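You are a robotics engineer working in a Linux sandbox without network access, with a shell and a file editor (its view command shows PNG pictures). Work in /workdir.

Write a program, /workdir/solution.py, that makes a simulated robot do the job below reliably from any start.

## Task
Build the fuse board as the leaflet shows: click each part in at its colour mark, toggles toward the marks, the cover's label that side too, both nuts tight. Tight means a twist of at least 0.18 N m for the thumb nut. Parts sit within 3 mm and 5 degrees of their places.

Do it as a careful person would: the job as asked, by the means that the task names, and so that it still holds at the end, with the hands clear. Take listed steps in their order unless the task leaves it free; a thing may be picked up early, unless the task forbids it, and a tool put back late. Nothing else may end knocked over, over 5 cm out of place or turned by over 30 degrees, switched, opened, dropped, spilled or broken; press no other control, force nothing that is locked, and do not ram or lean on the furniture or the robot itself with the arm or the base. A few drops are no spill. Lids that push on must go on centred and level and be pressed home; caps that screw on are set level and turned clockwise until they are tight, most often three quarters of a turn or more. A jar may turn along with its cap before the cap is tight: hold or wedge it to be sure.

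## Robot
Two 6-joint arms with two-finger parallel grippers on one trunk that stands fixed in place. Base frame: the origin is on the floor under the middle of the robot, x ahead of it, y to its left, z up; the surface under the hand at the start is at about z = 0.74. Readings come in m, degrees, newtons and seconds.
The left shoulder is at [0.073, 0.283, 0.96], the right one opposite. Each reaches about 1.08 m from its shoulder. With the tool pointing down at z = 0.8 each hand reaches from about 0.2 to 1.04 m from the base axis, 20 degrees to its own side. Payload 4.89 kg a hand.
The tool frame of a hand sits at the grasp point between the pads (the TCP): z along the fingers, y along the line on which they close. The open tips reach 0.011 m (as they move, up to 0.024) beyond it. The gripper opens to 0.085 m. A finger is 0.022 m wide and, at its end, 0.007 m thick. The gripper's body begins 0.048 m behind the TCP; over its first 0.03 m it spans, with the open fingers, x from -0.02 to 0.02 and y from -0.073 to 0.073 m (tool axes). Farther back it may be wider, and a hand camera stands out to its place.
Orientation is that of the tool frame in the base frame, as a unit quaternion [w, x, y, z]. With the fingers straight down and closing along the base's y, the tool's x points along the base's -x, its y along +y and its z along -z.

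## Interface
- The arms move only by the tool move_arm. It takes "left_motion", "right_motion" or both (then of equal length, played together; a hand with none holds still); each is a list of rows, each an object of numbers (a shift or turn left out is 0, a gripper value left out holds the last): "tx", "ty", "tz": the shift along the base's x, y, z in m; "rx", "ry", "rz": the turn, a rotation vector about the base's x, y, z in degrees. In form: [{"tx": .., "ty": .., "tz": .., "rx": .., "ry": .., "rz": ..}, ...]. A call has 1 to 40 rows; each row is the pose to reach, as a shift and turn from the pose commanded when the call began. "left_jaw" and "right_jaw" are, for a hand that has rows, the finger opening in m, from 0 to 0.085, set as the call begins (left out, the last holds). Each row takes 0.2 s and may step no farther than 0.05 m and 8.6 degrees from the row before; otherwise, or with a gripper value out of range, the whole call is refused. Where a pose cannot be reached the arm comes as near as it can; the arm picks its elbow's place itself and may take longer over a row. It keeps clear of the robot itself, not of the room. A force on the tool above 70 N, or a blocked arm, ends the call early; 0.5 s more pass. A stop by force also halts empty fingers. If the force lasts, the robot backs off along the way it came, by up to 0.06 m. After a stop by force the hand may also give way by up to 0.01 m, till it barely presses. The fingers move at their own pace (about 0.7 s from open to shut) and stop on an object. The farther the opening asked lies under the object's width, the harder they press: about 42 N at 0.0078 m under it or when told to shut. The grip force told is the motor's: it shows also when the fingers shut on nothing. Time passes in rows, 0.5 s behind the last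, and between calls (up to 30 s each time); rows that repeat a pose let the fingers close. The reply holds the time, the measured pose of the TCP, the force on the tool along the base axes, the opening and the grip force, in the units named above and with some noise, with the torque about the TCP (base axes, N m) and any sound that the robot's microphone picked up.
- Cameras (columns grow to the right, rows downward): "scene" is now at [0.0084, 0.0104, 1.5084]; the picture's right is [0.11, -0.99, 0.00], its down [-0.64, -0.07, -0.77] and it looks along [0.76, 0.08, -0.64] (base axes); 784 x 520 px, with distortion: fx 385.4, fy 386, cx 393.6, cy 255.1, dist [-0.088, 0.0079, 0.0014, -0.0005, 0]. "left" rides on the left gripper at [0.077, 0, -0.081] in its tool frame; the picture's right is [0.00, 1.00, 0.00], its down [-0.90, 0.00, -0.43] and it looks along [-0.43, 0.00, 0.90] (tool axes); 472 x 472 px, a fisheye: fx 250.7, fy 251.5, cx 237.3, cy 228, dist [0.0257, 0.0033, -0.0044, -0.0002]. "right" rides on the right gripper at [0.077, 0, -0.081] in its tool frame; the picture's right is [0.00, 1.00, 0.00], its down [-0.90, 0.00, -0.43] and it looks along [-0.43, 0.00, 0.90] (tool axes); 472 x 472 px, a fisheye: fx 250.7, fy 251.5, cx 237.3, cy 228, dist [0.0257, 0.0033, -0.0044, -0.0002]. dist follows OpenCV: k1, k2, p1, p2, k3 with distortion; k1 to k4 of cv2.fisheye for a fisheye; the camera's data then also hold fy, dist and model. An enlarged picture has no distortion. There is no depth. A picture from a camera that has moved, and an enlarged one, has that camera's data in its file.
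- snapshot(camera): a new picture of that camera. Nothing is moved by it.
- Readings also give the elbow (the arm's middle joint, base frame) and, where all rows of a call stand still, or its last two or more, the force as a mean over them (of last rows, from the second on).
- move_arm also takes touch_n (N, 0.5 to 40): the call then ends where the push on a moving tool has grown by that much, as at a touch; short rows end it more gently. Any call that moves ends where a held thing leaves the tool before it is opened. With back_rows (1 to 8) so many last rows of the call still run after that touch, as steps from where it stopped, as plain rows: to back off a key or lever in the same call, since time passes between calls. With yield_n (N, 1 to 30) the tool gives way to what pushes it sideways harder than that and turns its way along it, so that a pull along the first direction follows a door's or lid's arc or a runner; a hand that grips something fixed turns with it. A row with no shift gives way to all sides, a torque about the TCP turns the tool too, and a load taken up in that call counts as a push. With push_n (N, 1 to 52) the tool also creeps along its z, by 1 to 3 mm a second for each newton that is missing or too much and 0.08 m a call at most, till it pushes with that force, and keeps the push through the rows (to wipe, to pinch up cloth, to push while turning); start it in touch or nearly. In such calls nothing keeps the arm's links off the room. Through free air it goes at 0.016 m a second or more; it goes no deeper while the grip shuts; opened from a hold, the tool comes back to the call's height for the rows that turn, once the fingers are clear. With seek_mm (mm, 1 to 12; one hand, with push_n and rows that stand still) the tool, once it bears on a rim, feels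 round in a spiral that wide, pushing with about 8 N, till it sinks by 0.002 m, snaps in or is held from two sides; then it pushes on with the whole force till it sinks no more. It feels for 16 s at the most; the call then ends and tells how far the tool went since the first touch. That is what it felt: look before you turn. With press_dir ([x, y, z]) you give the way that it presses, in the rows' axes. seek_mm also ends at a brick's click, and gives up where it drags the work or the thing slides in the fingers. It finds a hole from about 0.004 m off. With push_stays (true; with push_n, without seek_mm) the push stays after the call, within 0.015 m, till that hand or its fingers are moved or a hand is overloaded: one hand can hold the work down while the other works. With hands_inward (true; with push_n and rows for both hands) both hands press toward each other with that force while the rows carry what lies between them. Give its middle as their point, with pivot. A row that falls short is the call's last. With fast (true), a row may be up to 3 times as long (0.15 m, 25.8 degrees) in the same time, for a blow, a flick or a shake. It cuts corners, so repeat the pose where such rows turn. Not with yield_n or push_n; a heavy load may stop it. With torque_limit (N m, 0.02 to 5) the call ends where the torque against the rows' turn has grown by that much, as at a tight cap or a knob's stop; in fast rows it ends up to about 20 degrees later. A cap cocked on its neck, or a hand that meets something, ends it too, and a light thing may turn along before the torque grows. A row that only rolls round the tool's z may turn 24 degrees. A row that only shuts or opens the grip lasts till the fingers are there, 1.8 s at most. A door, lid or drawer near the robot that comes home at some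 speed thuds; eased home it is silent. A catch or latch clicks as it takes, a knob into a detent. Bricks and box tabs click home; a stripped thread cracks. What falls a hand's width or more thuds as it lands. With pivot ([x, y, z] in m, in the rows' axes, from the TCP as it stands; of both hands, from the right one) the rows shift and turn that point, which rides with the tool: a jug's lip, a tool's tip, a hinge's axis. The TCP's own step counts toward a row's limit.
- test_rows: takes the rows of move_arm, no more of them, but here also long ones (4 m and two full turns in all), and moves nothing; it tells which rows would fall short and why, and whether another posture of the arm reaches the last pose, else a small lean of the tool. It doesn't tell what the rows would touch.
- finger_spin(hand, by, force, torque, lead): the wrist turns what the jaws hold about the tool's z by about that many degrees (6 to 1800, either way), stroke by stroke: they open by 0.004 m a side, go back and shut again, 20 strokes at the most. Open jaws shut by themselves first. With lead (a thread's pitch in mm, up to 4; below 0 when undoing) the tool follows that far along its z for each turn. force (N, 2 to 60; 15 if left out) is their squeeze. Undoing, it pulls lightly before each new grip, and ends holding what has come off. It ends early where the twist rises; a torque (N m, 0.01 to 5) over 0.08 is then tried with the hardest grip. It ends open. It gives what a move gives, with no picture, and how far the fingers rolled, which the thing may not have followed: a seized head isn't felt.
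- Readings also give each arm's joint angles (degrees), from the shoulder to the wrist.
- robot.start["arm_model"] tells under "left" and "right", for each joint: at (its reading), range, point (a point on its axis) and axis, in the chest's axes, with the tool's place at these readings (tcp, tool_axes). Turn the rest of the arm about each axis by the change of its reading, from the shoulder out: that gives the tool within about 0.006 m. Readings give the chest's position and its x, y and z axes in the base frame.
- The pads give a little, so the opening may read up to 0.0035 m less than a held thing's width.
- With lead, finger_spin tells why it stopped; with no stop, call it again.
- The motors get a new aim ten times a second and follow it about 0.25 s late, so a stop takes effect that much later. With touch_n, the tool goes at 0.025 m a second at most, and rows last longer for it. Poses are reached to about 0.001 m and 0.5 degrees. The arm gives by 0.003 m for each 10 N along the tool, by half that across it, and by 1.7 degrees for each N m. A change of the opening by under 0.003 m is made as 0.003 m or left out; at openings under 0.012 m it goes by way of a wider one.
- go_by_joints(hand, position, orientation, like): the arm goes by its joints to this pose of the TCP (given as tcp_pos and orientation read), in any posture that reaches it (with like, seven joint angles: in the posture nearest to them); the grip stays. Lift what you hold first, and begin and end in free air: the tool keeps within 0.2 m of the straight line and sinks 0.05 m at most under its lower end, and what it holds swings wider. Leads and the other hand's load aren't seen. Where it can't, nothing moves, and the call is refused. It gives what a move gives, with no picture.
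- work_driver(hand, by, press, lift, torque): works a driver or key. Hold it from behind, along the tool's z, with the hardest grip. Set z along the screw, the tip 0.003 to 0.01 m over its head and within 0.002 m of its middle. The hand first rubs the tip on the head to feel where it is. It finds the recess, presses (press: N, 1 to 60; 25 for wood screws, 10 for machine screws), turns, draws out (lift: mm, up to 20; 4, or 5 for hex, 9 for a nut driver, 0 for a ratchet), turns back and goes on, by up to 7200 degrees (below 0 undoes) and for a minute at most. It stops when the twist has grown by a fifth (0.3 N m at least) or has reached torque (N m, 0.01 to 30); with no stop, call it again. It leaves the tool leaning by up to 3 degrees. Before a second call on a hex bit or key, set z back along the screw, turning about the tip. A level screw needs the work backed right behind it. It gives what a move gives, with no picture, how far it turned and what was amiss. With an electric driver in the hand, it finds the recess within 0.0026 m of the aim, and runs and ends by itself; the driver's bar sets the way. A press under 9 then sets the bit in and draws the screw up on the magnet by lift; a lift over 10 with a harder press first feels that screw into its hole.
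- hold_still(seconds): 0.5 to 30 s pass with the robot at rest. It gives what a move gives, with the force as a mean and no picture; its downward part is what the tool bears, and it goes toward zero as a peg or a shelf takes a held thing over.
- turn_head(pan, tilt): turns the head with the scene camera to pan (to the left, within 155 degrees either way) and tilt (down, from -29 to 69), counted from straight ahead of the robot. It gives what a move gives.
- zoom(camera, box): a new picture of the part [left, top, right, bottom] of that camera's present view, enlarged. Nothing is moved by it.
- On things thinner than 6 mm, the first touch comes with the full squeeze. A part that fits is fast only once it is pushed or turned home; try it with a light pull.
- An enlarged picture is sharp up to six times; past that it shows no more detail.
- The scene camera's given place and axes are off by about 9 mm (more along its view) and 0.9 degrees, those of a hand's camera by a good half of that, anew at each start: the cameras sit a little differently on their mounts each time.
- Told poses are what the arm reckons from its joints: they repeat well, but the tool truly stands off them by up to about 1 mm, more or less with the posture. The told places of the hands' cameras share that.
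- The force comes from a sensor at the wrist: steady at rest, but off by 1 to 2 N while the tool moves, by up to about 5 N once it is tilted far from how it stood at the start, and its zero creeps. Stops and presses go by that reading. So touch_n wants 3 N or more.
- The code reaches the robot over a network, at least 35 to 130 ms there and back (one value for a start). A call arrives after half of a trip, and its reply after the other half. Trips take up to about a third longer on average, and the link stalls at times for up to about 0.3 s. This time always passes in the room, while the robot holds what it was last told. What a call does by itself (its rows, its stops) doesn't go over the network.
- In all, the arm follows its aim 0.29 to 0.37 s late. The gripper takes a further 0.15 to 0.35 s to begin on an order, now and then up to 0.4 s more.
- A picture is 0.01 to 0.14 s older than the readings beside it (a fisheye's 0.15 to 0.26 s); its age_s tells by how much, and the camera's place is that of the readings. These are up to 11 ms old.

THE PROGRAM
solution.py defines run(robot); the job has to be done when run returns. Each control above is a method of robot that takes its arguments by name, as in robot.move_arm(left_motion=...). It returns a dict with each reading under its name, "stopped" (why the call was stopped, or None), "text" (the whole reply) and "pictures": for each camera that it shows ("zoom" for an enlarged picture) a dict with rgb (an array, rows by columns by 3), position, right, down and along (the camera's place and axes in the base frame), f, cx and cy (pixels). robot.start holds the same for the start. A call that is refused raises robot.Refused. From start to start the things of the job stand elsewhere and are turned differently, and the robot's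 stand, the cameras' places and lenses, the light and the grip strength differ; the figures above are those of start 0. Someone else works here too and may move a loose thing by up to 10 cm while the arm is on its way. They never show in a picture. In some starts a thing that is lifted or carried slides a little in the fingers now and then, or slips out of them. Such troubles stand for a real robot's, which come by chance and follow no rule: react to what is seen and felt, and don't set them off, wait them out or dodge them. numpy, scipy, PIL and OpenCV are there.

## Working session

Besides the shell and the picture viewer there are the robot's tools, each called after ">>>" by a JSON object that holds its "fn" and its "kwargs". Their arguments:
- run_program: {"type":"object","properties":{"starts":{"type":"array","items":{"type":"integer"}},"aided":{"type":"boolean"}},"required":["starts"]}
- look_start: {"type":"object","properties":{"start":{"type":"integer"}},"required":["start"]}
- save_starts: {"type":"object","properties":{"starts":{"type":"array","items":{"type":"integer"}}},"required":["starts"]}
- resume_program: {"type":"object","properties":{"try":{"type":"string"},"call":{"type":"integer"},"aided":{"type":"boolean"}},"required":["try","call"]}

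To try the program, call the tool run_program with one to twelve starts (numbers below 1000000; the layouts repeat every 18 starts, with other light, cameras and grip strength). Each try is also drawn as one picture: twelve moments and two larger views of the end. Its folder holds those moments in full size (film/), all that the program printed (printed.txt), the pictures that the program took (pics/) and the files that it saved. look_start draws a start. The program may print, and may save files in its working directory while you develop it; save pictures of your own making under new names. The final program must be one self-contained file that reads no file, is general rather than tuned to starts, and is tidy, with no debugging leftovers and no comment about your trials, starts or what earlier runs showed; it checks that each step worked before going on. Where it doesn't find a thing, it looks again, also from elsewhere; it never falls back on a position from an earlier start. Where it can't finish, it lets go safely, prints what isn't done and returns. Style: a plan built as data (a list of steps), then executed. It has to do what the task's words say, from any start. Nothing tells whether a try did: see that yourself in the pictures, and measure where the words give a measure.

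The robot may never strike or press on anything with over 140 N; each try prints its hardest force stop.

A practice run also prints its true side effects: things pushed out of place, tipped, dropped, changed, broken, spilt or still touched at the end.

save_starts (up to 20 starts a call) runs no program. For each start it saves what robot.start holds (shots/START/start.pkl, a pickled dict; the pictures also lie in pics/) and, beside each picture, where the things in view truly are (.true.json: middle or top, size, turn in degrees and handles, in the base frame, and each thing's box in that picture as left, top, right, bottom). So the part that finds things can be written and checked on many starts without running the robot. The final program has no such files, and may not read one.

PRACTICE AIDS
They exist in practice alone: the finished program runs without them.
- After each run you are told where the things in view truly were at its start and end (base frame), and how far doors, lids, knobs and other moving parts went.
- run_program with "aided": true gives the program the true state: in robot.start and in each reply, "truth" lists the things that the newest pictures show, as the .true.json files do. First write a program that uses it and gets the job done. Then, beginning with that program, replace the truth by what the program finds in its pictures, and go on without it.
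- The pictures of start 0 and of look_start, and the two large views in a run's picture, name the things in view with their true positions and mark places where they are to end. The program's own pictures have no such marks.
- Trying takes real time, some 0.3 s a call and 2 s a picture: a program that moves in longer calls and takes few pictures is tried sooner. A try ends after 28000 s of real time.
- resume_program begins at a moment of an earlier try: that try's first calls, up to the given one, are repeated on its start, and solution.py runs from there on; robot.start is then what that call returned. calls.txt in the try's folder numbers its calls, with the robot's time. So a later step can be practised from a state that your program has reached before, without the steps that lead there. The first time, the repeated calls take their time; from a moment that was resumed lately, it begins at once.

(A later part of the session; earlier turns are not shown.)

```bash
cd /workdir && cat src/55_askew.py src/60_grips.py
```

```text
# ---------------------------------------------------------------- finding a part that lies anyhow

class Comparison:
    """A view, on a coarse grid, beside what the known boxes would look like in it.

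    `gain` tells for each colour and cell how much better that colour explains the picture.
    """

    def __init__(self, view, boxes, colours, stride):
        self.view, self.stride = view, stride
        pixels = np.dstack(np.meshgrid(*(np.arange(0, n, stride) for n in view.size)))
        self.rays = np.dstack([(pixels - view.centre) / view.f, np.ones(pixels.shape[:2])]) @ view.T[:3, :3].T
        known, self.depth = np.full(pixels.shape[:2], HIDDEN), np.full(pixels.shape[:2], np.inf)
        boxes, colours = Boxes.join([boxes, view.blinds]), np.r_[colours, [HIDDEN] * len(view.blinds)]
        for k, corners in enumerate(view.project(boxes.corners()).reshape(-1, 8, 2) / stride):
            (u0, v0), (u1, v1) = np.clip([corners.min(0), corners.max(0) + 1], 0, 1e4).astype(int)
            window = np.s_[v0:v1, u0:u1]
            depth = boxes[k:k + 1].entries(view.eye, self.rays[window].reshape(-1, 3)).reshape(known[window].shape)
            known[window][depth < self.depth[window]] = colours[k]
            self.depth[window] = np.minimum(self.depth[window], depth)
        self.seen = np.where(known == HIDDEN, HIDDEN, colour_labels(view.sample(pixels)))
        self.seen[[0, -1]] = self.seen[:, [0, -1]] = HIDDEN
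        near = np.array([cv2.dilate(np.uint8(known == colour), np.ones((3, 3))) for colour in COLOURS])
        likeness = LIKENESS[:, self.seen]
        self.gain = likeness - np.where(near, likeness, -1).max(0)

    def news(self, colour):
        """Where that colour is seen and was not expected."""
        return cv2.morphologyEx(np.uint8((self.seen == colour) & (self.gain[colour] > 0.2)), cv2.MORPH_OPEN, np.ones((3, 3)))

    def patches(self, colour, least):
        """The place of each unexpected patch of that colour with at least that area (m2), the largest first."""
        count, index = cv2.connectedComponents(self.news(colour))
        areas = [((self.depth[index == k] * self.stride / self.view.f) ** 2).sum() for k in range(1, count)]
        return [self.view.eye + (self.rays[index == k] * (self.depth[index == k, None] - 0.015)).mean(0)
                for k in np.argsort(areas)[::-1] + 1 if areas[k - 1] > least]

    def cells(self, points):
        """The row and column of points, and whether they lie before what is known."""
        local = apply(inv(self.view.T), points)
        depth = np.maximum(local[..., 2], 1e-4)
        u, v = (np.clip((self.view.centre[k] + self.view.f * local[..., k] / depth) / self.stride + 0.5,
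                        0, self.depth.shape[1 - k] - 1).astype(int) for k in (0, 1))
        return v, u, depth < self.depth[v, u] + 0.003


class Relief:
    """How high the known boxes reach round a place."""

    def __init__(self, boxes, place, reach):
        self.low, self.cell = place[:2] - reach, reach / 150
        self.heights = np.zeros((301, 301), np.float32)
        for corners in sorted(boxes.corners().reshape(-1, 8, 3), key=lambda c: c[:, 2].max()):
            outline = cv2.convexHull(np.int32((corners[:, :2] - self.low) / self.cell))
            cv2.fillConvexPoly(self.heights, outline, float(corners[:, 2].max()))
        self.heights = cv2.erode(self.heights, np.ones((3, 3)))

    def clearance(self, points):
        cells = np.clip((points[..., :2] - self.low) / self.cell, 0, 300).astype(int)
        return points[..., 2] - self.heights[cells[..., 1], cells[..., 0]]


def poses_explaining(kind, comparisons, relief, place):
    """Poses of a part near a place that best explain what is unexpected in some views, by a random search."""
    rng, shape = np.random.default_rng(0), kind.shape
    points, normals, colours, area = shape.skin(300, rng)
    anchor = points[colours == kind.colour].mean(0)

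    def gains(axes, where):
        world = (points - anchor) @ axes.transpose(0, 2, 1) + where[:, None]
        total = -0.7 * len(comparisons) * np.clip(-relief.clearance(world) / 0.004 - 0.25, 0, 1).sum(1)
        for c in comparisons:
            facing = np.maximum(np.einsum("nij,ni->nj", axes, unit(c.view.eye - where)) @ normals.T, 0)
            v, u, shown = c.cells(world)
            total += (facing * shown * c.gain[colours, v, u]).sum(1)
        return total * area / len(comparisons)

    grid = place + np.stack(np.meshgrid(*[np.arange(-60, 61, 3) * MM] * 3), 3)
    votes = sum(c.news(kind.colour)[v, u] * shown for c in comparisons for v, u, shown in [c.cells(grid)])
    votes = (votes * (relief.clearance(grid) > 0)).astype(float)
    if votes.max() < 2:
        return []
    chance = gaussian_filter(votes ** 4, 1.5).ravel() ** 3
    where = rng.choice(grid.reshape(-1, 3), 10000, p=chance / chance.sum())
    axes = Rotation.from_quat(rng.normal(size=(len(where), 4))).as_matrix()
    best = np.concatenate([gains(axes[k:k + 1000], where[k:k + 1000]) for k in range(0, len(where), 1000)])
    for keep, spread in zip(np.geomspace(100, 20, 16).astype(int), np.geomspace(1, 0.1, 16)):
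        order = np.argsort(-best)[:keep]
        axes, where, best = axes[order], where[order], best[order]
        for k in range(keep):
            sizes = spread * rng.uniform(0, 1, (2, 40, 1))
            turned = Rotation.from_rotvec(0.3 * sizes[0] * rng.normal(size=(40, 3))).as_matrix() @ axes[k]
            shifted = where[k] + (0.003 + 0.08 * shape.radius) * sizes[1] * rng.normal(size=(40, 3))
            tried = gains(turned, shifted)
            if tried.max() > best[k]:
                axes[k], where[k], best[k] = turned[tried.argmax()], shifted[tried.argmax()], tried.max()
    poses = []
    for k in np.argsort(-best):
        T = pose(where[k], axes[k]) @ shift(*-anchor)
        distinct = all(apart(T @ alike, U)[1] > 10 for U in poses for alike in kind.alike)
        if distinct and best[k] > max(100e-6, 0.6 * best.max()):
            poses.append(T)
    return poses[:8]


# ---------------------------------------------------------------- choosing grips and stops on the way

JAW_ROOM = 0.011            # the jaws open this much wider than a part
CRUISE = 0.095              # between places, nothing on the tool is lower than this over the table
STEEPEST = 60               # the most that the tool leans from straight down

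# The tool at T in a part's frame, closing on `width`, may be shifted by any of `offsets`. For each,
# `contact` is the middle of the pads' patch on the part and `cost` grows as that patch shrinks.
Grip = namedtuple("Grip", "T width offsets contact cost")


def way_out(tool):
    """The most upward direction in which open fingers can leave a part."""
    return unit(Z - tool[2, 1] * tool[:3, 1])


@functools.lru_cache(2)
def grips_of(kind):
    grips = []
    for rank, (axis, span) in enumerate(kind.zones):
        zone = Boxes.from_mm([span])
        centre, half = zone.centre[0], zone.half[0]
        width, (u, v) = 2 * half @ axis, np.eye(3)[axis == 0]
        steps = np.linspace(-1, 1, 29)[1::2]
        face = (steps[:, None, None] * (half @ u) * u + steps[:, None] * (half @ v) * v).reshape(-1, 3)
        for angle in np.radians(np.arange(0, 360, 5)):
            along = np.cos(angle) * u + np.sin(angle) * v
            side = np.cross(axis, along)
            s, d = face @ side, face @ along
            sides = np.arange(-9, 10) * 1.5 * MM
            depths = np.arange(d.min() + 0.005, min(d.max() + 0.008, d.min() + 0.04), MM)
            tips = np.stack(np.meshgrid(sides, depths), 2).reshape(-1, 2)
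            covered = (abs(s - tips[:, :1]) < 0.011) & (d < tips[:, 1:]) & (d > tips[:, 1:] - 0.0375)
            area = covered.mean(1) * 4 * (half @ u) * (half @ v)
            contact = centre + covered @ face / np.maximum(covered.sum(1), 1)[:, None]
            offsets = tips @ np.array([side, along])
            for sign in (1, -1):
                T = pose(centre - tip_reach(width) * along, np.array([sign * side, sign * axis, along]).T)
                free = gripper_boxes(min(width + 0.004, WIDEST)).at(T).gaps(kind.shape.solid, offsets, most=0.002) > 0.0015
                good = free & (area > 35e-6)
                if good.any():
                    cost = 120e-6 / area[good] + abs(tips[good, 0]) / 0.03 + 0.8 * min(rank, 3)
                    grips.append(Grip(T, width, offsets[good], contact[good], cost))
    return grips


class Place:
    """A pose of a part, with the cost of holding it there in each grip.

    `leaning` is the usual lean of the tool; its camera should be toward the `open_side`, if there is one.
    """

    def __init__(self, planner, T, leaning=50, steepest=STEEPEST, open_side=np.zeros(3)):
        self.planner, self.T, self.leaning, self.open_side, self.known = planner, T, leaning, open_side, {}
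        down = -np.array([grip.T[:3, 2] for grip in planner.grips]) @ np.array([(T @ a)[2, :3] for a in planner.kind.alike]).T
        self.lean = np.degrees(np.arccos(np.clip(down, -1, 1)))
        self.usable = self.lean < steepest + 1

    def costs(self, hand, k):
        """For each offset of grip k: the least cost, and the turn among those alike that gives it."""
        if (hand, k) not in self.known:
            kind, grip = self.planner.kind, self.planner.grips[k]
            costs = np.full((len(kind.alike), len(grip.offsets)), np.inf)
            for a in np.nonzero(self.usable[k])[0]:
                T = self.T @ kind.alike[a]
                costs[a] = (self.planner.holding_costs(hand, k, T) + (self.lean[k, a] / self.leaning) ** 2
                            + 2 * ((T @ grip.T)[:3, 0] @ self.open_side < 0))
            self.known[hand, k] = costs.min(0), costs.argmin(0)
        return self.known[hand, k]


# A hand takes a part (read as being at `source`) with the tool at `grip` in its frame, and sets it at `target`.
Carry = namedtuple("Carry", "cost hand grip width source target final")


class Planner:
    """Finds how a part gets to its seat: at once, or set down and gripped anew on the way."""

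    def __init__(self, bench, step, without=None, grips=None):
        self.bench, self.kind, self.grips = bench, step.kind, grips or grips_of(step.kind)
        self.obstacles, self.board = bench.obstacles(without), bench.board_boxes().grown(1.5 * MM)
        self.clutter = bench.clutter(without)
        board = bench.board["scene"]
        self.seat = Place(self, board @ step.seat, 18, step.steepest, board[:3, 0] * step.aside)
        self.routes, self.exits = {}, {}

    def can_leave(self, k, way):
        """For each offset of grip k: whether the open fingers pass the part itself along a way in its frame."""
        grip, key = self.grips[k], (k, *way.round(2))
        if key not in self.exits:
            fingers = gripper_boxes(min(grip.width + JAW_ROOM, WIDEST)).at(grip.T)
            self.exits[key] = fingers.gaps(self.kind.shape.solid, grip.offsets, CRUISE * way, 0.002) > 0.0015
        return self.exits[key]

    def holding_costs(self, hand, k, T):
        """For each offset of grip k on the part at T: the cost, or inf where the hand cannot come down there."""
        grip = self.grips[k]
        tool, offsets = T @ grip.T, grip.offsets @ T[:3, :3].T
        arm, way, barred = self.bench.rig.arms[hand], way_out(tool), np.full(len(offsets), np.inf)
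        shut, wide = (gripper_boxes(min(grip.width + room, WIDEST)).at(tool) for room in (0, JAW_ROOM))
        good = min(shut.lowest(), wide.lowest()) + offsets[:, 2] - self.bench.table.z >= 0.002
        if not good.any():
            return barred
        (low, low_slack), (high, high_slack) = (arm.solve(tool, offsets + by * way) for by in (-0.003, CRUISE + 0.01))
        good &= (np.minimum(low_slack, high_slack) > 4) & (abs(low - high).max(1) < 60)
        if not good.any():
            return barred
        n = np.nonzero(good)[0][good.sum() // 2]
        if not Boxes.join([arm.links(low[n]), arm.links(high[n])]).clears(self.bench.table.room):
            return barred
        room, free = (Boxes.join([shut, wide]).gaps(boxes, offsets, CRUISE * way, most)
                      for boxes, most in ((self.clutter, 0.006), (self.board, MM)))
        good &= (room > 0) & (free > 0) & self.can_leave(k, way @ T[:3, :3])
        lever = np.linalg.norm((apply(T, grip.contact) - apply(T, self.kind.shape.middle))[:, :2], axis=1)
        strain = (np.maximum(0, 40 - low[:, 2]) / 25) ** 2 + (np.maximum(0, abs(low[:, 5]) - 120) / 60) ** 2
        cost = lever / 0.02 + (1 - room / 0.006) + strain + (hand == "left") * 0.05 + self.bench.shyness(hand, tool)
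        return np.where(good, cost, np.inf)

    def carry(self, source, target):
        """The cheapest single carry between two places, or None."""
        best = None
        shared = np.nonzero(source.usable.any(1) & target.usable.any(1))[0]
        floor = [self.grips[k].cost.min() + sum((p.lean[k].min() / p.leaning) ** 2 for p in (source, target)) for k in shared]
        for least, k in sorted(zip(floor, shared)):
            for hand in HANDS if best is None or least + 0.5 < best.cost else ():
                grip, (taking, a) = self.grips[k], source.costs(hand, k)
                if np.isfinite(taking).any():
                    setting, b = target.costs(hand, k)
                    costs = grip.cost + taking + setting
                    n = costs.argmin()
                    if costs[n] < (best.cost if best else np.inf):
                        best = Carry(costs[n], hand, shift(*grip.offsets[n]) @ grip.T, grip.width,
                                     source.T @ self.kind.alike[a[n]], target.T @ self.kind.alike[b[n]], target is self.seat)
        return best

    def stops(self):
        """Places on the table where the part may be set down, upright or on its side; the handiest first."""
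        stops = []
        for point in self.bench.free_spots(self.kind.shape.radius, self.obstacles):
            for rest in self.kind.rests[:3]:
                for angle in (0, 180, 90, 270, 45, 135, 225, 315)[::2 if len(self.kind.alike) > 1 else 1]:
                    T = shift(*point) @ turn(Z, angle) @ rest
                    if self.kind.shape.hull.at(T).grown(0.005).clears(self.obstacles, CRUISE * Z):
                        stops.append(Place(self, T))
        return stops

    def route(self, place, carries, enough=10):
        """The first carry of a cheap way to the seat in so many carries (with the cost of all), or None."""
        if (place, carries) not in self.routes:
            found = [self.carry(place, self.seat)] if carries == 1 else []
            for stop in self.stops if carries > 1 else ():
                onward = stop is not place and self.route(stop, carries - 1, 1)
                first = onward and self.carry(place, stop)
                if first:
                    found.append(first._replace(cost=first.cost + onward.cost))
                    if len(found) == enough:
                        break
            self.routes[place, carries] = min(filter(None, found), key=lambda c: c.cost, default=None)
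        return self.routes[place, carries]

    def next_carry(self, thing):
        """The first carry for a loose part; one that lies askew is first set down squarely."""
        place = Place(self, thing.T)
        if any(np.isfinite(place.costs(hand, k)[0]).any() for k in np.nonzero(place.usable.any(1))[0] for hand in HANDS):
            for carries in range(2 if thing.askew else 1, 5):
                if self.route(place, carries):
                    return self.route(place, carries)
        return None
```

```bash
cd /workdir && cat src/70_bench.py
```

```text
# ---------------------------------------------------------------- what is known of the bench, and how it is learnt

TABLE_HEIGHT = 0.74
PARKED = {"right": shift(0.45, -0.36, 1.27) @ DOWN, "left": shift(0.45, 0.36, 1.27) @ DOWN}
# Heights from which the hands' cameras look over the table, with places (x, y in its frame) and turns of the tool.
LOOKOUTS = [(0.42, [(-0.08, y, 0) for y in (-0.42, -0.15, 0.12, 0.38)]),
            (0.3, [(x, y, a) for y in (-0.55, -0.3, -0.1, 0.1, 0.3, 0.55) for x, a in ((-0.22, 90), (0.02, -90))])]
ON_BOARD = np.array([0.002, 0.002, 0.0005, 0.002, 0.002, 0.003])


def looking_at(point, distance, axes):
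    """The tool's pose, turned as `axes`, from which its camera looks at a point."""
    return shift(*(point - apply(axes @ HAND_CAMERA, distance * Z))) @ axes


class Bench:
    """The table, the board, the loose parts and those in place.

    Each arm reckons a little differently, so `board` holds the board's pose for each camera.
    `mishaps` are the carries that went wrong in the present step.
    """

    def __init__(self, rig, kinds):
        self.rig, self.wanted = rig, list(kinds)
        self.table, self.board, self.loose, self.assembly = None, {}, [], BOARD
        self.mishaps = []

    def shyness(self, hand, tool):
        """The cost of a pose of the tool for being like those of earlier mishaps."""
        return 1.5 * sum(m.hand == hand and np.less(apart(T @ m.grip, tool), (0.05, 12)).all()
                         for m in self.mishaps for T in (m.source, m.target))

    def doubt(self, thing):
        """What is taken off the score of a sighting for being like those that led to mishaps."""
        return 0.15 * sum(any(np.less(apart(thing.T @ alike, m.source), (0.008, 16)).all() for alike in thing.kind.alike)
                          for m in self.mishaps)

    def note_fitted(self, kind, seat):
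        self.wanted.remove(kind)
        self.assembly = self.assembly.holding(kind.shape, seat)

    def board_boxes(self, camera="scene"):
        return self.assembly.solid.at(self.board[camera])

    def clutter(self, without=None):
        return Boxes.join([self.table.room.grown(0.012)] + [t.boxes.grown(0.004) for t in self.loose if t is not without])

    def obstacles(self, without=None):
        return Boxes.join([self.clutter(without), self.board_boxes().grown(MM)] if self.board else [])

    def blinds(self, without=None, camera="scene"):
        return Boxes.join([self.table.leaflet, self.board_boxes(camera)] + [t.boxes for t in self.loose if t is not without])

    def free_spots(self, radius, obstacles):
        """Points on the table with room round them, well apart; the open ones near the board first."""
        steps = [np.arange(0.03 + radius - half, half - radius - 0.03, 0.015) for half in self.table.half]
        points = apply(self.table.T, [(x, y, 0) for x in steps[0] for y in steps[1]])
        room = obstacles.distances(points + 0.005 * Z).min(0) - radius
        handy = self.board["scene"][:3, 3] * (0, 1, 1) + 0.62 * X
        cost = (np.linalg.norm((points - handy) * (1.5, 1, 0), axis=1) - 5 * np.minimum(room, 0.06)
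                - 5 * np.minimum(self.table.inset(points), 0.12))
        spots = []
        for k in np.argsort(cost):
            if room[k] > 0 and len(spots) < 10 and all(np.linalg.norm(points[k] - spot) > 0.07 for spot in spots):
                spots.append(points[k])
        return spots

    # ------------------------------------------------------------ getting about

    def carried(self, hand, load=None):
        return Boxes.join([gripper_boxes(self.rig.opening(hand))] + ([] if load is None else [load]))

    def can_be_at(self, hand, T):
        arm = self.rig.arms[hand]
        q = arm.joints(T)
        return q is not None and Boxes.join([self.carried(hand).at(T), arm.links(q)]).grown(0.01).clears(self.obstacles())

    def over(self, hand, T, load=None):
        """T, raised till all that rides with the tool is at the height for travel."""
        return raised(T, max(0, self.table.z + CRUISE - self.carried(hand, load).at(T).lowest()))

    def approach(self, hand, tool):
        """The pose from which the hand comes down to take something with the tool at that pose."""
        return self.over(hand, shift(*0.05 * way_out(tool)) @ tool)

    def rise(self, hand, load=None):
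        goal = self.over(hand, self.rig.tool(hand), load)
        if apart(goal, self.rig.tool(hand))[0] > 0.004:
            self.rig.move(hand, [raised(self.rig.tool(hand), 0.004), goal], within=0.004, step=0.025, rest=0)

    def travel(self, hand, goal, load=None, rest=3, **options):
        """Take the hand to a pose: straight there, or else by way of one over the middle of the table."""
        other = HANDS[hand == HANDS[0]]
        if goal is not PARKED[hand]:
            self.park(other)
        obstacles, carried = Boxes.join([self.obstacles(), self.rig.body(other).grown(0.015)]), self.carried(hand, load)
        start = self.rig.tool(hand)
        ways = [[start, goal]] + [[start, pose((x, goal[1, 3] / 2, TABLE_HEIGHT + z), T[:3, :3]), goal]
                                  for z in (0.2, 0.3, 0.45) for x in (0.7, 0.6) for T in (DOWN, goal, start)]
        for way in ways:
            legs = [self.rig.path(hand, A, B, carried, obstacles) for A, B in zip(way, way[1:])]
            if all(legs):
                return self.rig.move(hand, sum(legs, []), rest=rest, **options)
        raise Setback(f"no free way for the {hand} hand")

    def park(self, hand):
        if apart(self.rig.tool(hand), PARKED[hand])[0] > 0.01:
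            if self.table:
                self.rise(hand)
            self.travel(hand, PARKED[hand], within=0.005, rest=0)

    # ------------------------------------------------------------ learning the bench

    def learn(self, pan, tilt):
        """Find the table and the board, calibrate the three cameras on the board, and find the parts."""
        rig, scene = self.rig, self.rig.cameras["scene"]
        for camera in rig.cameras.values():
            camera.mount = np.eye(4)
        for hand in HANDS:
            self.park(hand)
        rig.turn_head(pan, tilt)
        wide = rig.look("scene")
        scene.white = guess_white(wide)
        self.table = Table(wide, TABLE_HEIGHT)
        self.board["scene"] = find_board(self.overview(), self.table)
        for hand in HANDS:
            self.board[hand] = self.calibrate_hand(hand)
        if apart(*(self.board[hand] for hand in HANDS))[0] > 0.005:
            raise Setback("the two hands see the board in different places")
        self.board["scene"], view = between(*(self.board[hand] for hand in HANDS), 0.5), self.overview()
        seen = find_board(view, self.table)
        scene.white = board_white(view, seen)
        calibrate(BOARD, [(view, seen)], self.board["scene"], ON_BOARD / 10, noise=0.006)
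        self.table = Table(wide, self.board["scene"][2, 3])
        self.survey()

    def overview(self):
        for hand in HANDS:
            self.park(hand)
        return self.rig.look("scene", np.r_[self.table.corners() - 0.02 * Z, self.table.corners() + 0.08 * Z], 0.0009)

    def viewpoints(self, hand, point, distance, count):
        """Some poses, as unlike each other as may be, from which the hand's camera can look at a point."""
        arm, poses = self.rig.arms[hand], []
        outward = np.cross(unit((point - arm.base) * (1, 1, 0)), Z)
        for lean, angle in itertools.product((10, 28, 0), range(-150, 151, 30)):
            T = self.over(hand, looking_at(point, distance, turn(outward, lean) @ turn(Z, angle) @ DOWN))
            if (T @ HAND_CAMERA)[2, 2] < -0.7 and self.can_be_at(hand, T):
                poses.append(T)
        chosen = sorted(poses, key=lambda T: (T @ HAND_CAMERA)[2, 2])[:1]
        while len(chosen) < min(count, len(poses)):
            chosen.append(max(poses, key=lambda T: min(apart(T, U)[1] + 2 * np.degrees(np.linalg.norm(T[:3, 2] - U[:3, 2]))
                                                       for U in chosen)))
        return sorted(chosen, key=lambda T: arm.joints(T)[5])

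    def calibrate_hand(self, hand):
        camera, rough, sightings = self.rig.cameras[hand], self.board["scene"], []
        for T in self.viewpoints(hand, rough[:3, 3], 0.25, 6):
            self.travel(hand, T)
            view = self.rig.look(hand, BOARD.hull.grown(0.02).at(rough).corners(), 0.0005)
            camera.white = guess_white(view) if camera.white is None else camera.white
            try:
                seen = find_board(view, self.table)
            except Setback:
                continue
            sightings.append((view, fit(BOARD, seen, [view], (2, 1.5, 1), ANYHOW).T))
        if len(sightings) < 3:
            raise Setback(f"the {hand} camera did not make out the board")
        camera.white = np.median([board_white(view, T) for view, T in sightings], 0)
        level = shift(*sightings[0][1][:3, 3]) @ turn(Z, heading(sightings[0][1][:, 0]))
        found = calibrate(BOARD, sightings, level, ON_TABLE * (2, 2, 20, 0.5, 0.5, 1))
        if found.support < 0.5:
            raise Setback(f"the {hand} camera's views of the board disagree")
        return found.T

    def missing(self):
        kinds = list(self.wanted)
        for thing in self.loose:
            kinds.remove(thing.kind)
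        return kinds

    def survey(self):
        """Find the loose parts anew: from ever more places, at rest on the table or else askew, till all are found."""
        self.loose, searched = [], []
        for height, places in LOOKOUTS:
            for view, within in self.views_from(height, places):
                self.loose += find_parts(view.behind(self.blinds()), self.table, self.missing(), self.doubt, within)
                if not self.missing():
                    return
            board = apply(inv(self.table.T), self.board["scene"][:3, 3])
            for view, _ in self.views_from(height, [(board[0], board[1], 0)] + places):
                for kind in [kind for kind in KINDS if kind in self.missing()]:
                    for place in self.compare(view, "scene", 2).patches(kind.colour, 60e-6)[:2]:
                        new = all(other is not kind or np.linalg.norm(place - there) > 0.04 for other, there in searched)
                        if new and kind in self.missing():
                            searched.append((kind, place))
                            self.find_askew(kind, place)
                if not self.missing():
                    return

    def views_from(self, height, places):
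        """Views from a height over some places of the table, then from the head; each with the range it is good for."""
        for x, y, angle in places:
            point = apply(self.table.T, (x, y, 0))
            for lean, hand in itertools.product((0, 15, 30), HANDS[::-1] if y > 0 else HANDS):
                axes = turn(Y, -lean) @ turn(Z, angle) @ DOWN
                T = shift(*(point + (height - 0.08) * -axes[:3, 2] - 0.077 * axes[:3, 0])) @ axes
                if self.can_be_at(hand, T):
                    self.travel(hand, T)
                    reach = Boxes.from_mm([(-650, 650, -650, 650, 0, 0)]).corners() * height
                    yield self.rig.look(hand, point + reach, 0.0007), 0.7 * height
                    break
        yield self.overview(), np.inf

    def scenery(self, camera):
        """All that is known, as boxes and their colours."""
        top = Boxes(np.array([[0, 0, -0.01]]), np.eye(3)[None], np.r_[self.table.half - 0.005, 0.01][None])
        things = [(self.assembly, self.board[camera])] + [(t.kind.shape, t.T) for t in self.loose]
        return (Boxes.join([top.at(self.table.T)] + [shape.painted.at(T) for shape, T in things]),
                np.concatenate([[TABLE]] + [shape.colours for shape, _ in things]))

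    def compare(self, view, camera, stride):
        return Comparison(view.behind(self.table.leaflet.grown(0.01)), *self.scenery(camera), stride)

    def find_askew(self, kind, place):
        """Look at a place from several sides for a part that lies there anyhow."""
        hand = HANDS[bool(place[1] > 0)]
        reach, views = min(2 * kind.shape.radius + 0.02, 0.2), []
        for T in self.viewpoints(hand, place, 0.24 + kind.shape.radius / 3, 4):
            self.travel(hand, T)
            views.append(self.rig.look(hand, place + reach * np.r_[np.eye(3)[:2], -np.eye(3)[:2]], 0.0005))
        relief = Relief(self.scenery(hand)[0], place, reach + 0.06)
        guesses = poses_explaining(kind, [self.compare(view, hand, 2) for view in views], relief, place)
        views = [view.behind(self.blinds(camera=hand)) for view in views]
        sightings = [judge(kind, guess, views, (5, 3, 2, 1.2), ANYHOW, 0.35) for guess in guesses]
        score, thing = max(sightings, key=lambda s: s.score, default=(0, None))
        if score > 0.6:
            thing.askew = abs(thing.T[2, :3]).max() < 0.9995 or thing.boxes.lowest() > self.table.z + 0.002
            self.loose.append(thing)

    def examine(self, hand, thing):
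        """Measure where a loose part lies, with the camera of the hand that is over it."""
        shape = thing.kind.shape
        view = self.rig.look(hand, shape.hull.grown(0.02).at(thing.T).corners(), 0.0004).behind(self.blinds(thing, hand))
        if thing.askew:
            if colour_match(shape, thing.T, view).shown < 0.4:
                return
            score, seen = judge(thing.kind, thing.T, [view], (2.5, 1.5, 1), ANYHOW / 20, 0.3)
        else:
            guess = spot_finely(shape, thing.T, view, self.board[hand][2, 3], 0.015).T
            score, seen = judge(thing.kind, guess, [view], (3, 1.8, 1.2, 0.8), least=0.3)
        if score < 0.5:
            raise Setback(f"the {thing.kind.name} is not where it was")
        thing.T = seen.T

    def examine_board(self, hand, load=None):
        """Measure where the board lies, with all that is fitted to it."""
        T, tool = self.board[hand], self.rig.tool(hand)
        blinds = Boxes.join([t.boxes for t in self.loose] + ([] if load is None else [load.at(tool)]))
        view = self.rig.look(hand, self.assembly.hull.at(T).corners(), 0.0005).behind(blinds.grown(MM))
        found = fit(self.assembly, T, [view], (3, 2, 1.2, 0.8), ON_BOARD)
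        if found.support < 0.45:
            raise Setback("the board is not where it was")
        self.move_board(T, found.T)

    def find_board_again(self):
        """See from the head whether the board has been moved, and where to."""
        T = self.board["scene"]
        found = find_moved(self.assembly, T, self.overview().behind(self.table.leaflet))
        if np.greater(apart(T, found), (0.0025, 1)).any():
            self.move_board(T, shift(*found[:2, 3], T[2, 3]) @ turn(Z, heading(found[:, 0])))

    def move_board(self, old, new):
        self.board = {camera: new @ inv(old) @ T for camera, T in self.board.items()}
```

```bash
cd /workdir && cat src/80_job.py
```

```text
# ---------------------------------------------------------------- the job

TOUCH = 5                   # N: a hand that feels this much on its way down has met something
HARDEST_PUSH = 52           # N
NUT_TORQUE = 0.28           # N m: well over the 0.18 that counts as tight
NUT_PITCH = 1.0             # mm
NUT_ON_STUD = 0.0095        # a nut that is no higher than this over its seat has the stud in it
IN_SEAT = np.array([0.002, 0.002, 0.002, 0.02, 0.02, 0.02])
ATTEMPTS = 10

# A part in the hand: its pose in the tool's frame, and the opening of the jaws on it.
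Load = namedtuple("Load", "hand kind T opening")


def in_place(kind, T, place):
    return any(np.less(apart(T @ alike, place), (0.003, 16 if kind is NUT else 5)).all() for alike in kind.alike)


class Job:
    def __init__(self, robot, plan):
        self.rig = Rig(robot)
        self.bench = Bench(self.rig, [step.kind for step in plan])
        self.load = self.carry = None

    def prepare(self):
        for pan, tilt in ((0, 45), (8, 40), (-8, 50), (0, 36)):
            try:
                return self.bench.learn(pan, tilt)
            except Setback as setback:
                print(f"looking round: {setback}")
        raise GiveUp("the bench could not be made out")

    def perform(self, step):
        """Fit one part. After a setback, look at the bench afresh and begin again."""
        self.bench.mishaps, self.rig.signs = [], ""
        for attempt in range(ATTEMPTS):
            self.carry = None
            try:
                if attempt:
                    self.recover(step)
                    if self.fitted_after_all(step):
                        return
                for _ in range(6):
                    self.take(step)
                    if self.carry.final:
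                        return step.fasten(self, step, inv(self.bench.board["scene"]) @ self.carry.target)
                    self.set_down(self.carry.target)
            except Setback as setback:
                print(f"{step.kind.name}: {setback}")
                self.bench.mishaps += [self.carry] if self.carry else []
        raise GiveUp(f"the {step.kind.name} could not be fitted")

    def recover(self, step):
        self.empty_hands(step)
        self.bench.find_board_again()
        self.bench.survey()

    def empty_hands(self, step):
        if self.load and self.lost_load():
            self.release()
        if self.load:
            self.put_away(step)
        for hand in HANDS:
            self.bench.rise(hand)

    def fitted_after_all(self, step):
        """Whether a part that was taken for loose lies in its seat, after the sign that it is fast."""
        bench = self.bench
        for thing in bench.loose:
            if thing.kind is step.kind and step.sign in self.rig.signs:
                if in_place(step.kind, thing.T, bench.board["scene"] @ step.seat):
                    bench.loose.remove(thing)
                    bench.note_fitted(step.kind, step.seat)
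                    return True
        return False

    def finish(self, step):
        """Leave the hands empty and clear of everything."""
        for _ in range(3):
            try:
                if self.bench.table:
                    self.empty_hands(step)
                for hand in HANDS:
                    self.bench.park(hand)
                return
            except Setback as setback:
                print(f"clearing the hands: {setback}")

    # ------------------------------------------------------------ taking and carrying

    def choose(self, step):
        """A loose part for the step, and the next carry for it. What lies askew comes first, then what is upright."""
        things = [thing for thing in self.bench.loose if thing.kind is step.kind]
        for thing in sorted(things, key=lambda t: (not t.askew, -round(t.T[2, 2]))):
            carry = Planner(self.bench, step, thing).next_carry(thing)
            if carry:
                return thing, carry
        raise Setback("none in sight that can be gripped")

    def take(self, step):
        """Pick up a part for the step, as the next carry says."""
        rig, bench = self.rig, self.bench
        for _ in range(4):
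            thing, carry = self.choose(step)
            self.carry, hand, expected = carry, carry.hand, thing.T
            bench.travel(hand, bench.approach(hand, carry.source @ carry.grip),
                         **{hand + "_jaw": min(carry.width + JAW_ROOM, WIDEST)})
            bench.examine(hand, thing)
            distance, angle = min((apart(expected, thing.T @ alike) for alike in step.kind.alike), key=lambda d: d[1])
            if distance < 0.004 and (angle < 4 or step.kind is NUT):
                break
        else:
            raise Setback("it looks different each time")
        source = min((thing.T @ alike for alike in step.kind.alike), key=lambda T: apart(T, carry.source)[1])
        tool = source @ carry.grip
        rig.move(hand, [bench.approach(hand, tool), shift(*0.03 * way_out(tool)) @ tool], within=0.001, touch_n=TOUCH)
        rig.move(hand, [tool], touch_n=TOUCH)
        rig.set_jaws(hand, carry.width - 0.012)
        if not -0.0045 < rig.opening(hand) - carry.width < 0.002:
            rig.set_jaws(hand, carry.width + JAW_ROOM)
            raise Setback("the fingers did not close on it")
        bench.loose.remove(thing)
        offset = (inv(rig.tool(hand)) @ tool)[:3, 3] * (1, 0, 1)
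        self.load = Load(hand, step.kind, shift(*offset) @ inv(carry.grip), rig.opening(hand))
        if thing.askew and rig.follow(hand, [raised(rig.tool(hand), 0.03)], step=0.004, touch_n=TOUCH + 1):
            self.release()
            raise Setback("it does not come free")
        bench.rise(hand, self.load_boxes())

    def load_boxes(self):
        return self.load.kind.shape.solid.at(self.load.T)

    def lost_load(self):
        return self.rig.opening(self.load.hand) < self.load.opening - 0.005

    def look_at_load(self):
        """Measure how the part lies in the fingers; it may have slid."""
        rig, (hand, kind, held, _) = self.rig, self.load
        view = rig.look(hand, kind.shape.hull.grown(0.015).at(rig.tool(hand) @ held).corners(), 0.0004)
        view, tool = view.behind(self.bench.blinds(camera=hand)), view.told @ inv(rig.perch[hand])
        found = None if self.lost_load() else find_in_fingers(kind.shape, tool, held, view)
        if found is None:
            raise Setback("it is not in the fingers as it was")
        self.load = self.load._replace(T=found)

    def tool_for(self, target):
        return target @ inv(self.load.T)

    def hover(self, target):
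        """Carry the part over a pose."""
        bench, hand = self.bench, self.load.hand
        bench.travel(hand, bench.over(hand, self.tool_for(target), self.load_boxes()), self.load_boxes())
        self.look_at_load()

    def check_room(self, target):
        """Make sure that the hand, as it now holds the part, can come down to the target and open there."""
        bench, hand, tool = self.bench, self.load.hand, self.tool_for(target)
        fingers = Boxes.join(gripper_boxes(min(self.load.opening + room, WIDEST)).at(tool) for room in (0, JAW_ROOM))
        free = fingers.grown(-MM).clears(bench.blinds(camera=hand), CRUISE * Z)
        if not free or fingers.lowest() < bench.board[hand][2, 3] or self.rig.arms[hand].joints(tool) is None:
            raise Setback("it has slid too far in the fingers")

    def lower(self, target):
        """Take the part straight down to a pose, from over it."""
        hand, tool = self.load.hand, self.tool_for(target)
        self.rig.move(hand, [self.bench.over(hand, tool, self.load_boxes()), tool], touch_n=TOUCH, rest=2)

    def release(self):
        hand = self.load.hand
        self.rig.set_jaws(hand, self.load.opening + JAW_ROOM)
        self.load = None
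        self.bench.rise(hand)

    def set_down(self, target):
        rig, bench, hand = self.rig, self.bench, self.load.hand
        target = raised(target, bench.board[hand][2, 3] - bench.table.z)
        self.hover(target)
        self.check_room(target)
        self.lower(raised(target, 0.004))
        rig.follow(hand, [raised(self.tool_for(target), -0.002)], step=0.001, touch_n=3)
        bench.loose.append(Thing(self.load.kind, target))
        self.release()

    def put_away(self, step):
        """Set the part down on a free spot of the table: squarely, or else just as it hangs in the fingers."""
        rig, bench, (hand, kind, held, opening) = self.rig, self.bench, self.load
        bench.rise(hand, self.load_boxes())
        planner = Planner(bench, step, grips=[Grip(inv(held), opening, np.zeros((1, 3)), kind.shape.middle[None], 0)])
        cost, turned, stop = min(((*(v[0] for v in stop.costs(hand, 0)), stop) for stop in planner.stops),
                                 key=lambda option: option[0], default=(np.inf, 0, None))
        try:
            if np.isfinite(cost):
                return self.set_down(stop.T @ kind.alike[turned])
        except Setback:
            if self.lost_load():
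                return self.release()
            bench.rise(hand, self.load_boxes())
        tool = rig.tool(hand)
        for spot in bench.free_spots(kind.shape.radius + 0.03, bench.obstacles()):
            there = shift(*(spot - apply(tool @ held, kind.shape.middle))[:2]) @ tool
            if bench.can_be_at(hand, there):
                bench.travel(hand, there, self.load_boxes())
                break
        rig.follow(hand, [raised(rig.tool(hand), bench.table.z - rig.tool(hand)[2, 3])], step=0.004, touch_n=TOUCH)
        self.release()

    # ------------------------------------------------------------ fitting; `seat` is a pose in the board's frame

    def bring(self, step, seat, gap):
        """Bring the part to a gap over its seat, coming down a little aside of its neighbour."""
        bench, hand = self.bench, self.load.hand
        beside = shift(step.aside, 0, gap) @ seat
        self.hover(bench.board[hand] @ beside)
        bench.examine_board(hand, self.load_boxes())
        self.check_room(bench.board[hand] @ seat)
        self.lower(bench.board[hand] @ beside)
        self.look_at_load()
        self.check_room(bench.board[hand] @ seat)
        self.rig.move(hand, [self.tool_for(bench.board[hand] @ raised(seat, gap))], within=0.0008, rest=2)

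    def height_over(self, seat):
        hand = self.load.hand
        return (inv(self.bench.board[hand] @ seat) @ self.rig.tool(hand) @ self.load.T)[2, 3]

    def click_in(self, step, seat):
        rig, hand = self.rig, self.load.hand
        for _ in range(2):
            self.bring(step, seat, 0.008)
            rig.signs = ""
            for _ in range(16):
                stopped = rig.follow(hand, [raised(rig.tool(hand), -0.004)], step=0.0011)
                if stopped or step.sign in rig.signs or rig.force(hand)[2] > HARDEST_PUSH or self.height_over(seat) < -0.006:
                    break
            rig.press(hand, 2)
            if step.sign in rig.signs:
                self.release()
                return self.inspect(hand, step, seat)
            self.bench.rise(hand, self.load_boxes())
        raise Setback("it does not click")

    def lay_on(self, step, seat):
        rig, hand = self.rig, self.load.hand
        self.bring(step, seat, 0.028)
        rig.follow(hand, [raised(rig.tool(hand), -0.031)], step=0.002, touch_n=TOUCH)
        if self.height_over(seat) > 0.002:
            rig.press(hand, 8, seek_mm=3)
        rig.press(hand, 10)
        rig.press(hand, 2)
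        if self.height_over(seat) > 0.003:
            raise Setback("it does not go down")
        self.release()
        self.inspect(hand, step, seat)

    def screw_on(self, step, seat):
        rig, hand = self.rig, self.load.hand
        self.bring(step, seat, 0.017)
        rig.follow(hand, [raised(rig.tool(hand), -0.014)], step=0.001, touch_n=TOUCH - 1)
        if self.height_over(seat) > NUT_ON_STUD:
            rig.press(hand, 6, seek_mm=3)
        if self.height_over(seat) > NUT_ON_STUD:
            raise Setback("it does not go onto its stud")
        to_go = 360 * self.height_over(seat) / MM / NUT_PITCH
        self.square_up(seat)
        for _ in range(6):
            rig.signs = ""
            to_go -= rig.call("finger_spin", hand=hand, by=1800, torque=NUT_TORQUE, lead=NUT_PITCH)["fingers rolled"]
            self.load = None
            if step.sign in rig.signs and to_go < 900:
                break
        self.bench.rise(hand)
        if step.sign not in rig.signs:
            raise Setback("it does not get tight")
        self.inspect(hand, step, seat)

    def square_up(self, seat):
        """Bring the tool onto the axis of the nut that it holds on a stud."""
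        rig, hand = self.rig, self.load.hand
        nut = pose((rig.tool(hand) @ self.load.T)[:3, 3], (self.bench.board[hand] @ seat)[:3, :3])
        tool = nut @ pose(self.carry.grip[:3, 3] * Z, self.carry.grip[:3, :3])
        if np.greater(apart(tool, rig.tool(hand)), (0.0015, 2)).any():
            rig.set_jaws(hand, self.load.opening + JAW_ROOM)
            self.load = None
            rig.move(hand, [tool], within=0.0008, step=0.002, rest=2)

    def inspect(self, hand, step, seat):
        """Check that the part sits in its place, as far as it can be seen, and note it as fitted."""
        bench, shape = self.bench, step.kind.shape
        T = bench.board[hand] @ seat
        view = self.rig.look(hand, shape.hull.grown(0.008).at(T).corners(), 0.0004).behind(bench.board_boxes(hand))
        found = fit(shape, T, [view], (3, 1.8, 1.2, 0.8), IN_SEAT)
        if found.count >= 30 and (found.support < 0.4 or not in_place(step.kind, found.T, T)):
            raise Setback("it does not sit in its place")
        bench.note_fitted(step.kind, seat)


# ---------------------------------------------------------------- the plan, in the leaflet's order

# A part of some kind is fastened at a seat in the board's frame, until the robot reports the `sign`. There the
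# tool leans by `steepest` degrees at the most, and the part comes down so far `aside` along the rail.
Step = namedtuple("Step", "kind fasten sign seat steepest aside")


def at(x, y, z):
    return shift(x * MM, y * MM, z * MM)


BARS = {BLUE: NEUTRAL_BAR, GREEN: EARTH_BAR}
BREAKERS = {RED: MAIN_SWITCH, BLUE: TRIP_SWITCH, YELLOW: YELLOW_BREAKER, BLACK: BLACK_BREAKER, GREEN: GREEN_BREAKER}
PLAN = (
    [Step(BARS[colour], Job.click_in, "snap", at(x, POCKET_Y, FLOOR), 25, 0) for x, colour in POCKET_MARKS]
    + [Step(BREAKERS[colour], Job.click_in, "snap", at(x, 0, RAIL_TOP - NOTCH), 25, 0.002) for x, _, colour in RAIL_MARKS]
    + [Step(END_STOP, Job.click_in, "snap", at(x, 0, RAIL_TOP - NOTCH), 25, 0.0015 * np.sign(x)) for x in STOP_MARKS]
    + [Step(COVER, Job.lay_on, "", at(0, 0, COVER_SEAT), 20, 0)]
    + [Step(NUT, Job.screw_on, "torque asked for", at(x, 0, COVER_SEAT + COVER_TOP), 0, 0) for x in (-STUD_X, STUD_X)]
)


def run(robot):
    job, steps = Job(robot, PLAN), list(PLAN)
    try:
        job.prepare()
        while steps:
            job.perform(steps[0])
            print(f"fitted: {steps.pop(0).kind.name}")
    except Exception as trouble:
        print(f"stopped: {trouble!r}\nnot done: {', '.join(step.kind.name for step in steps)}")
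    job.finish((steps or PLAN)[0])
```

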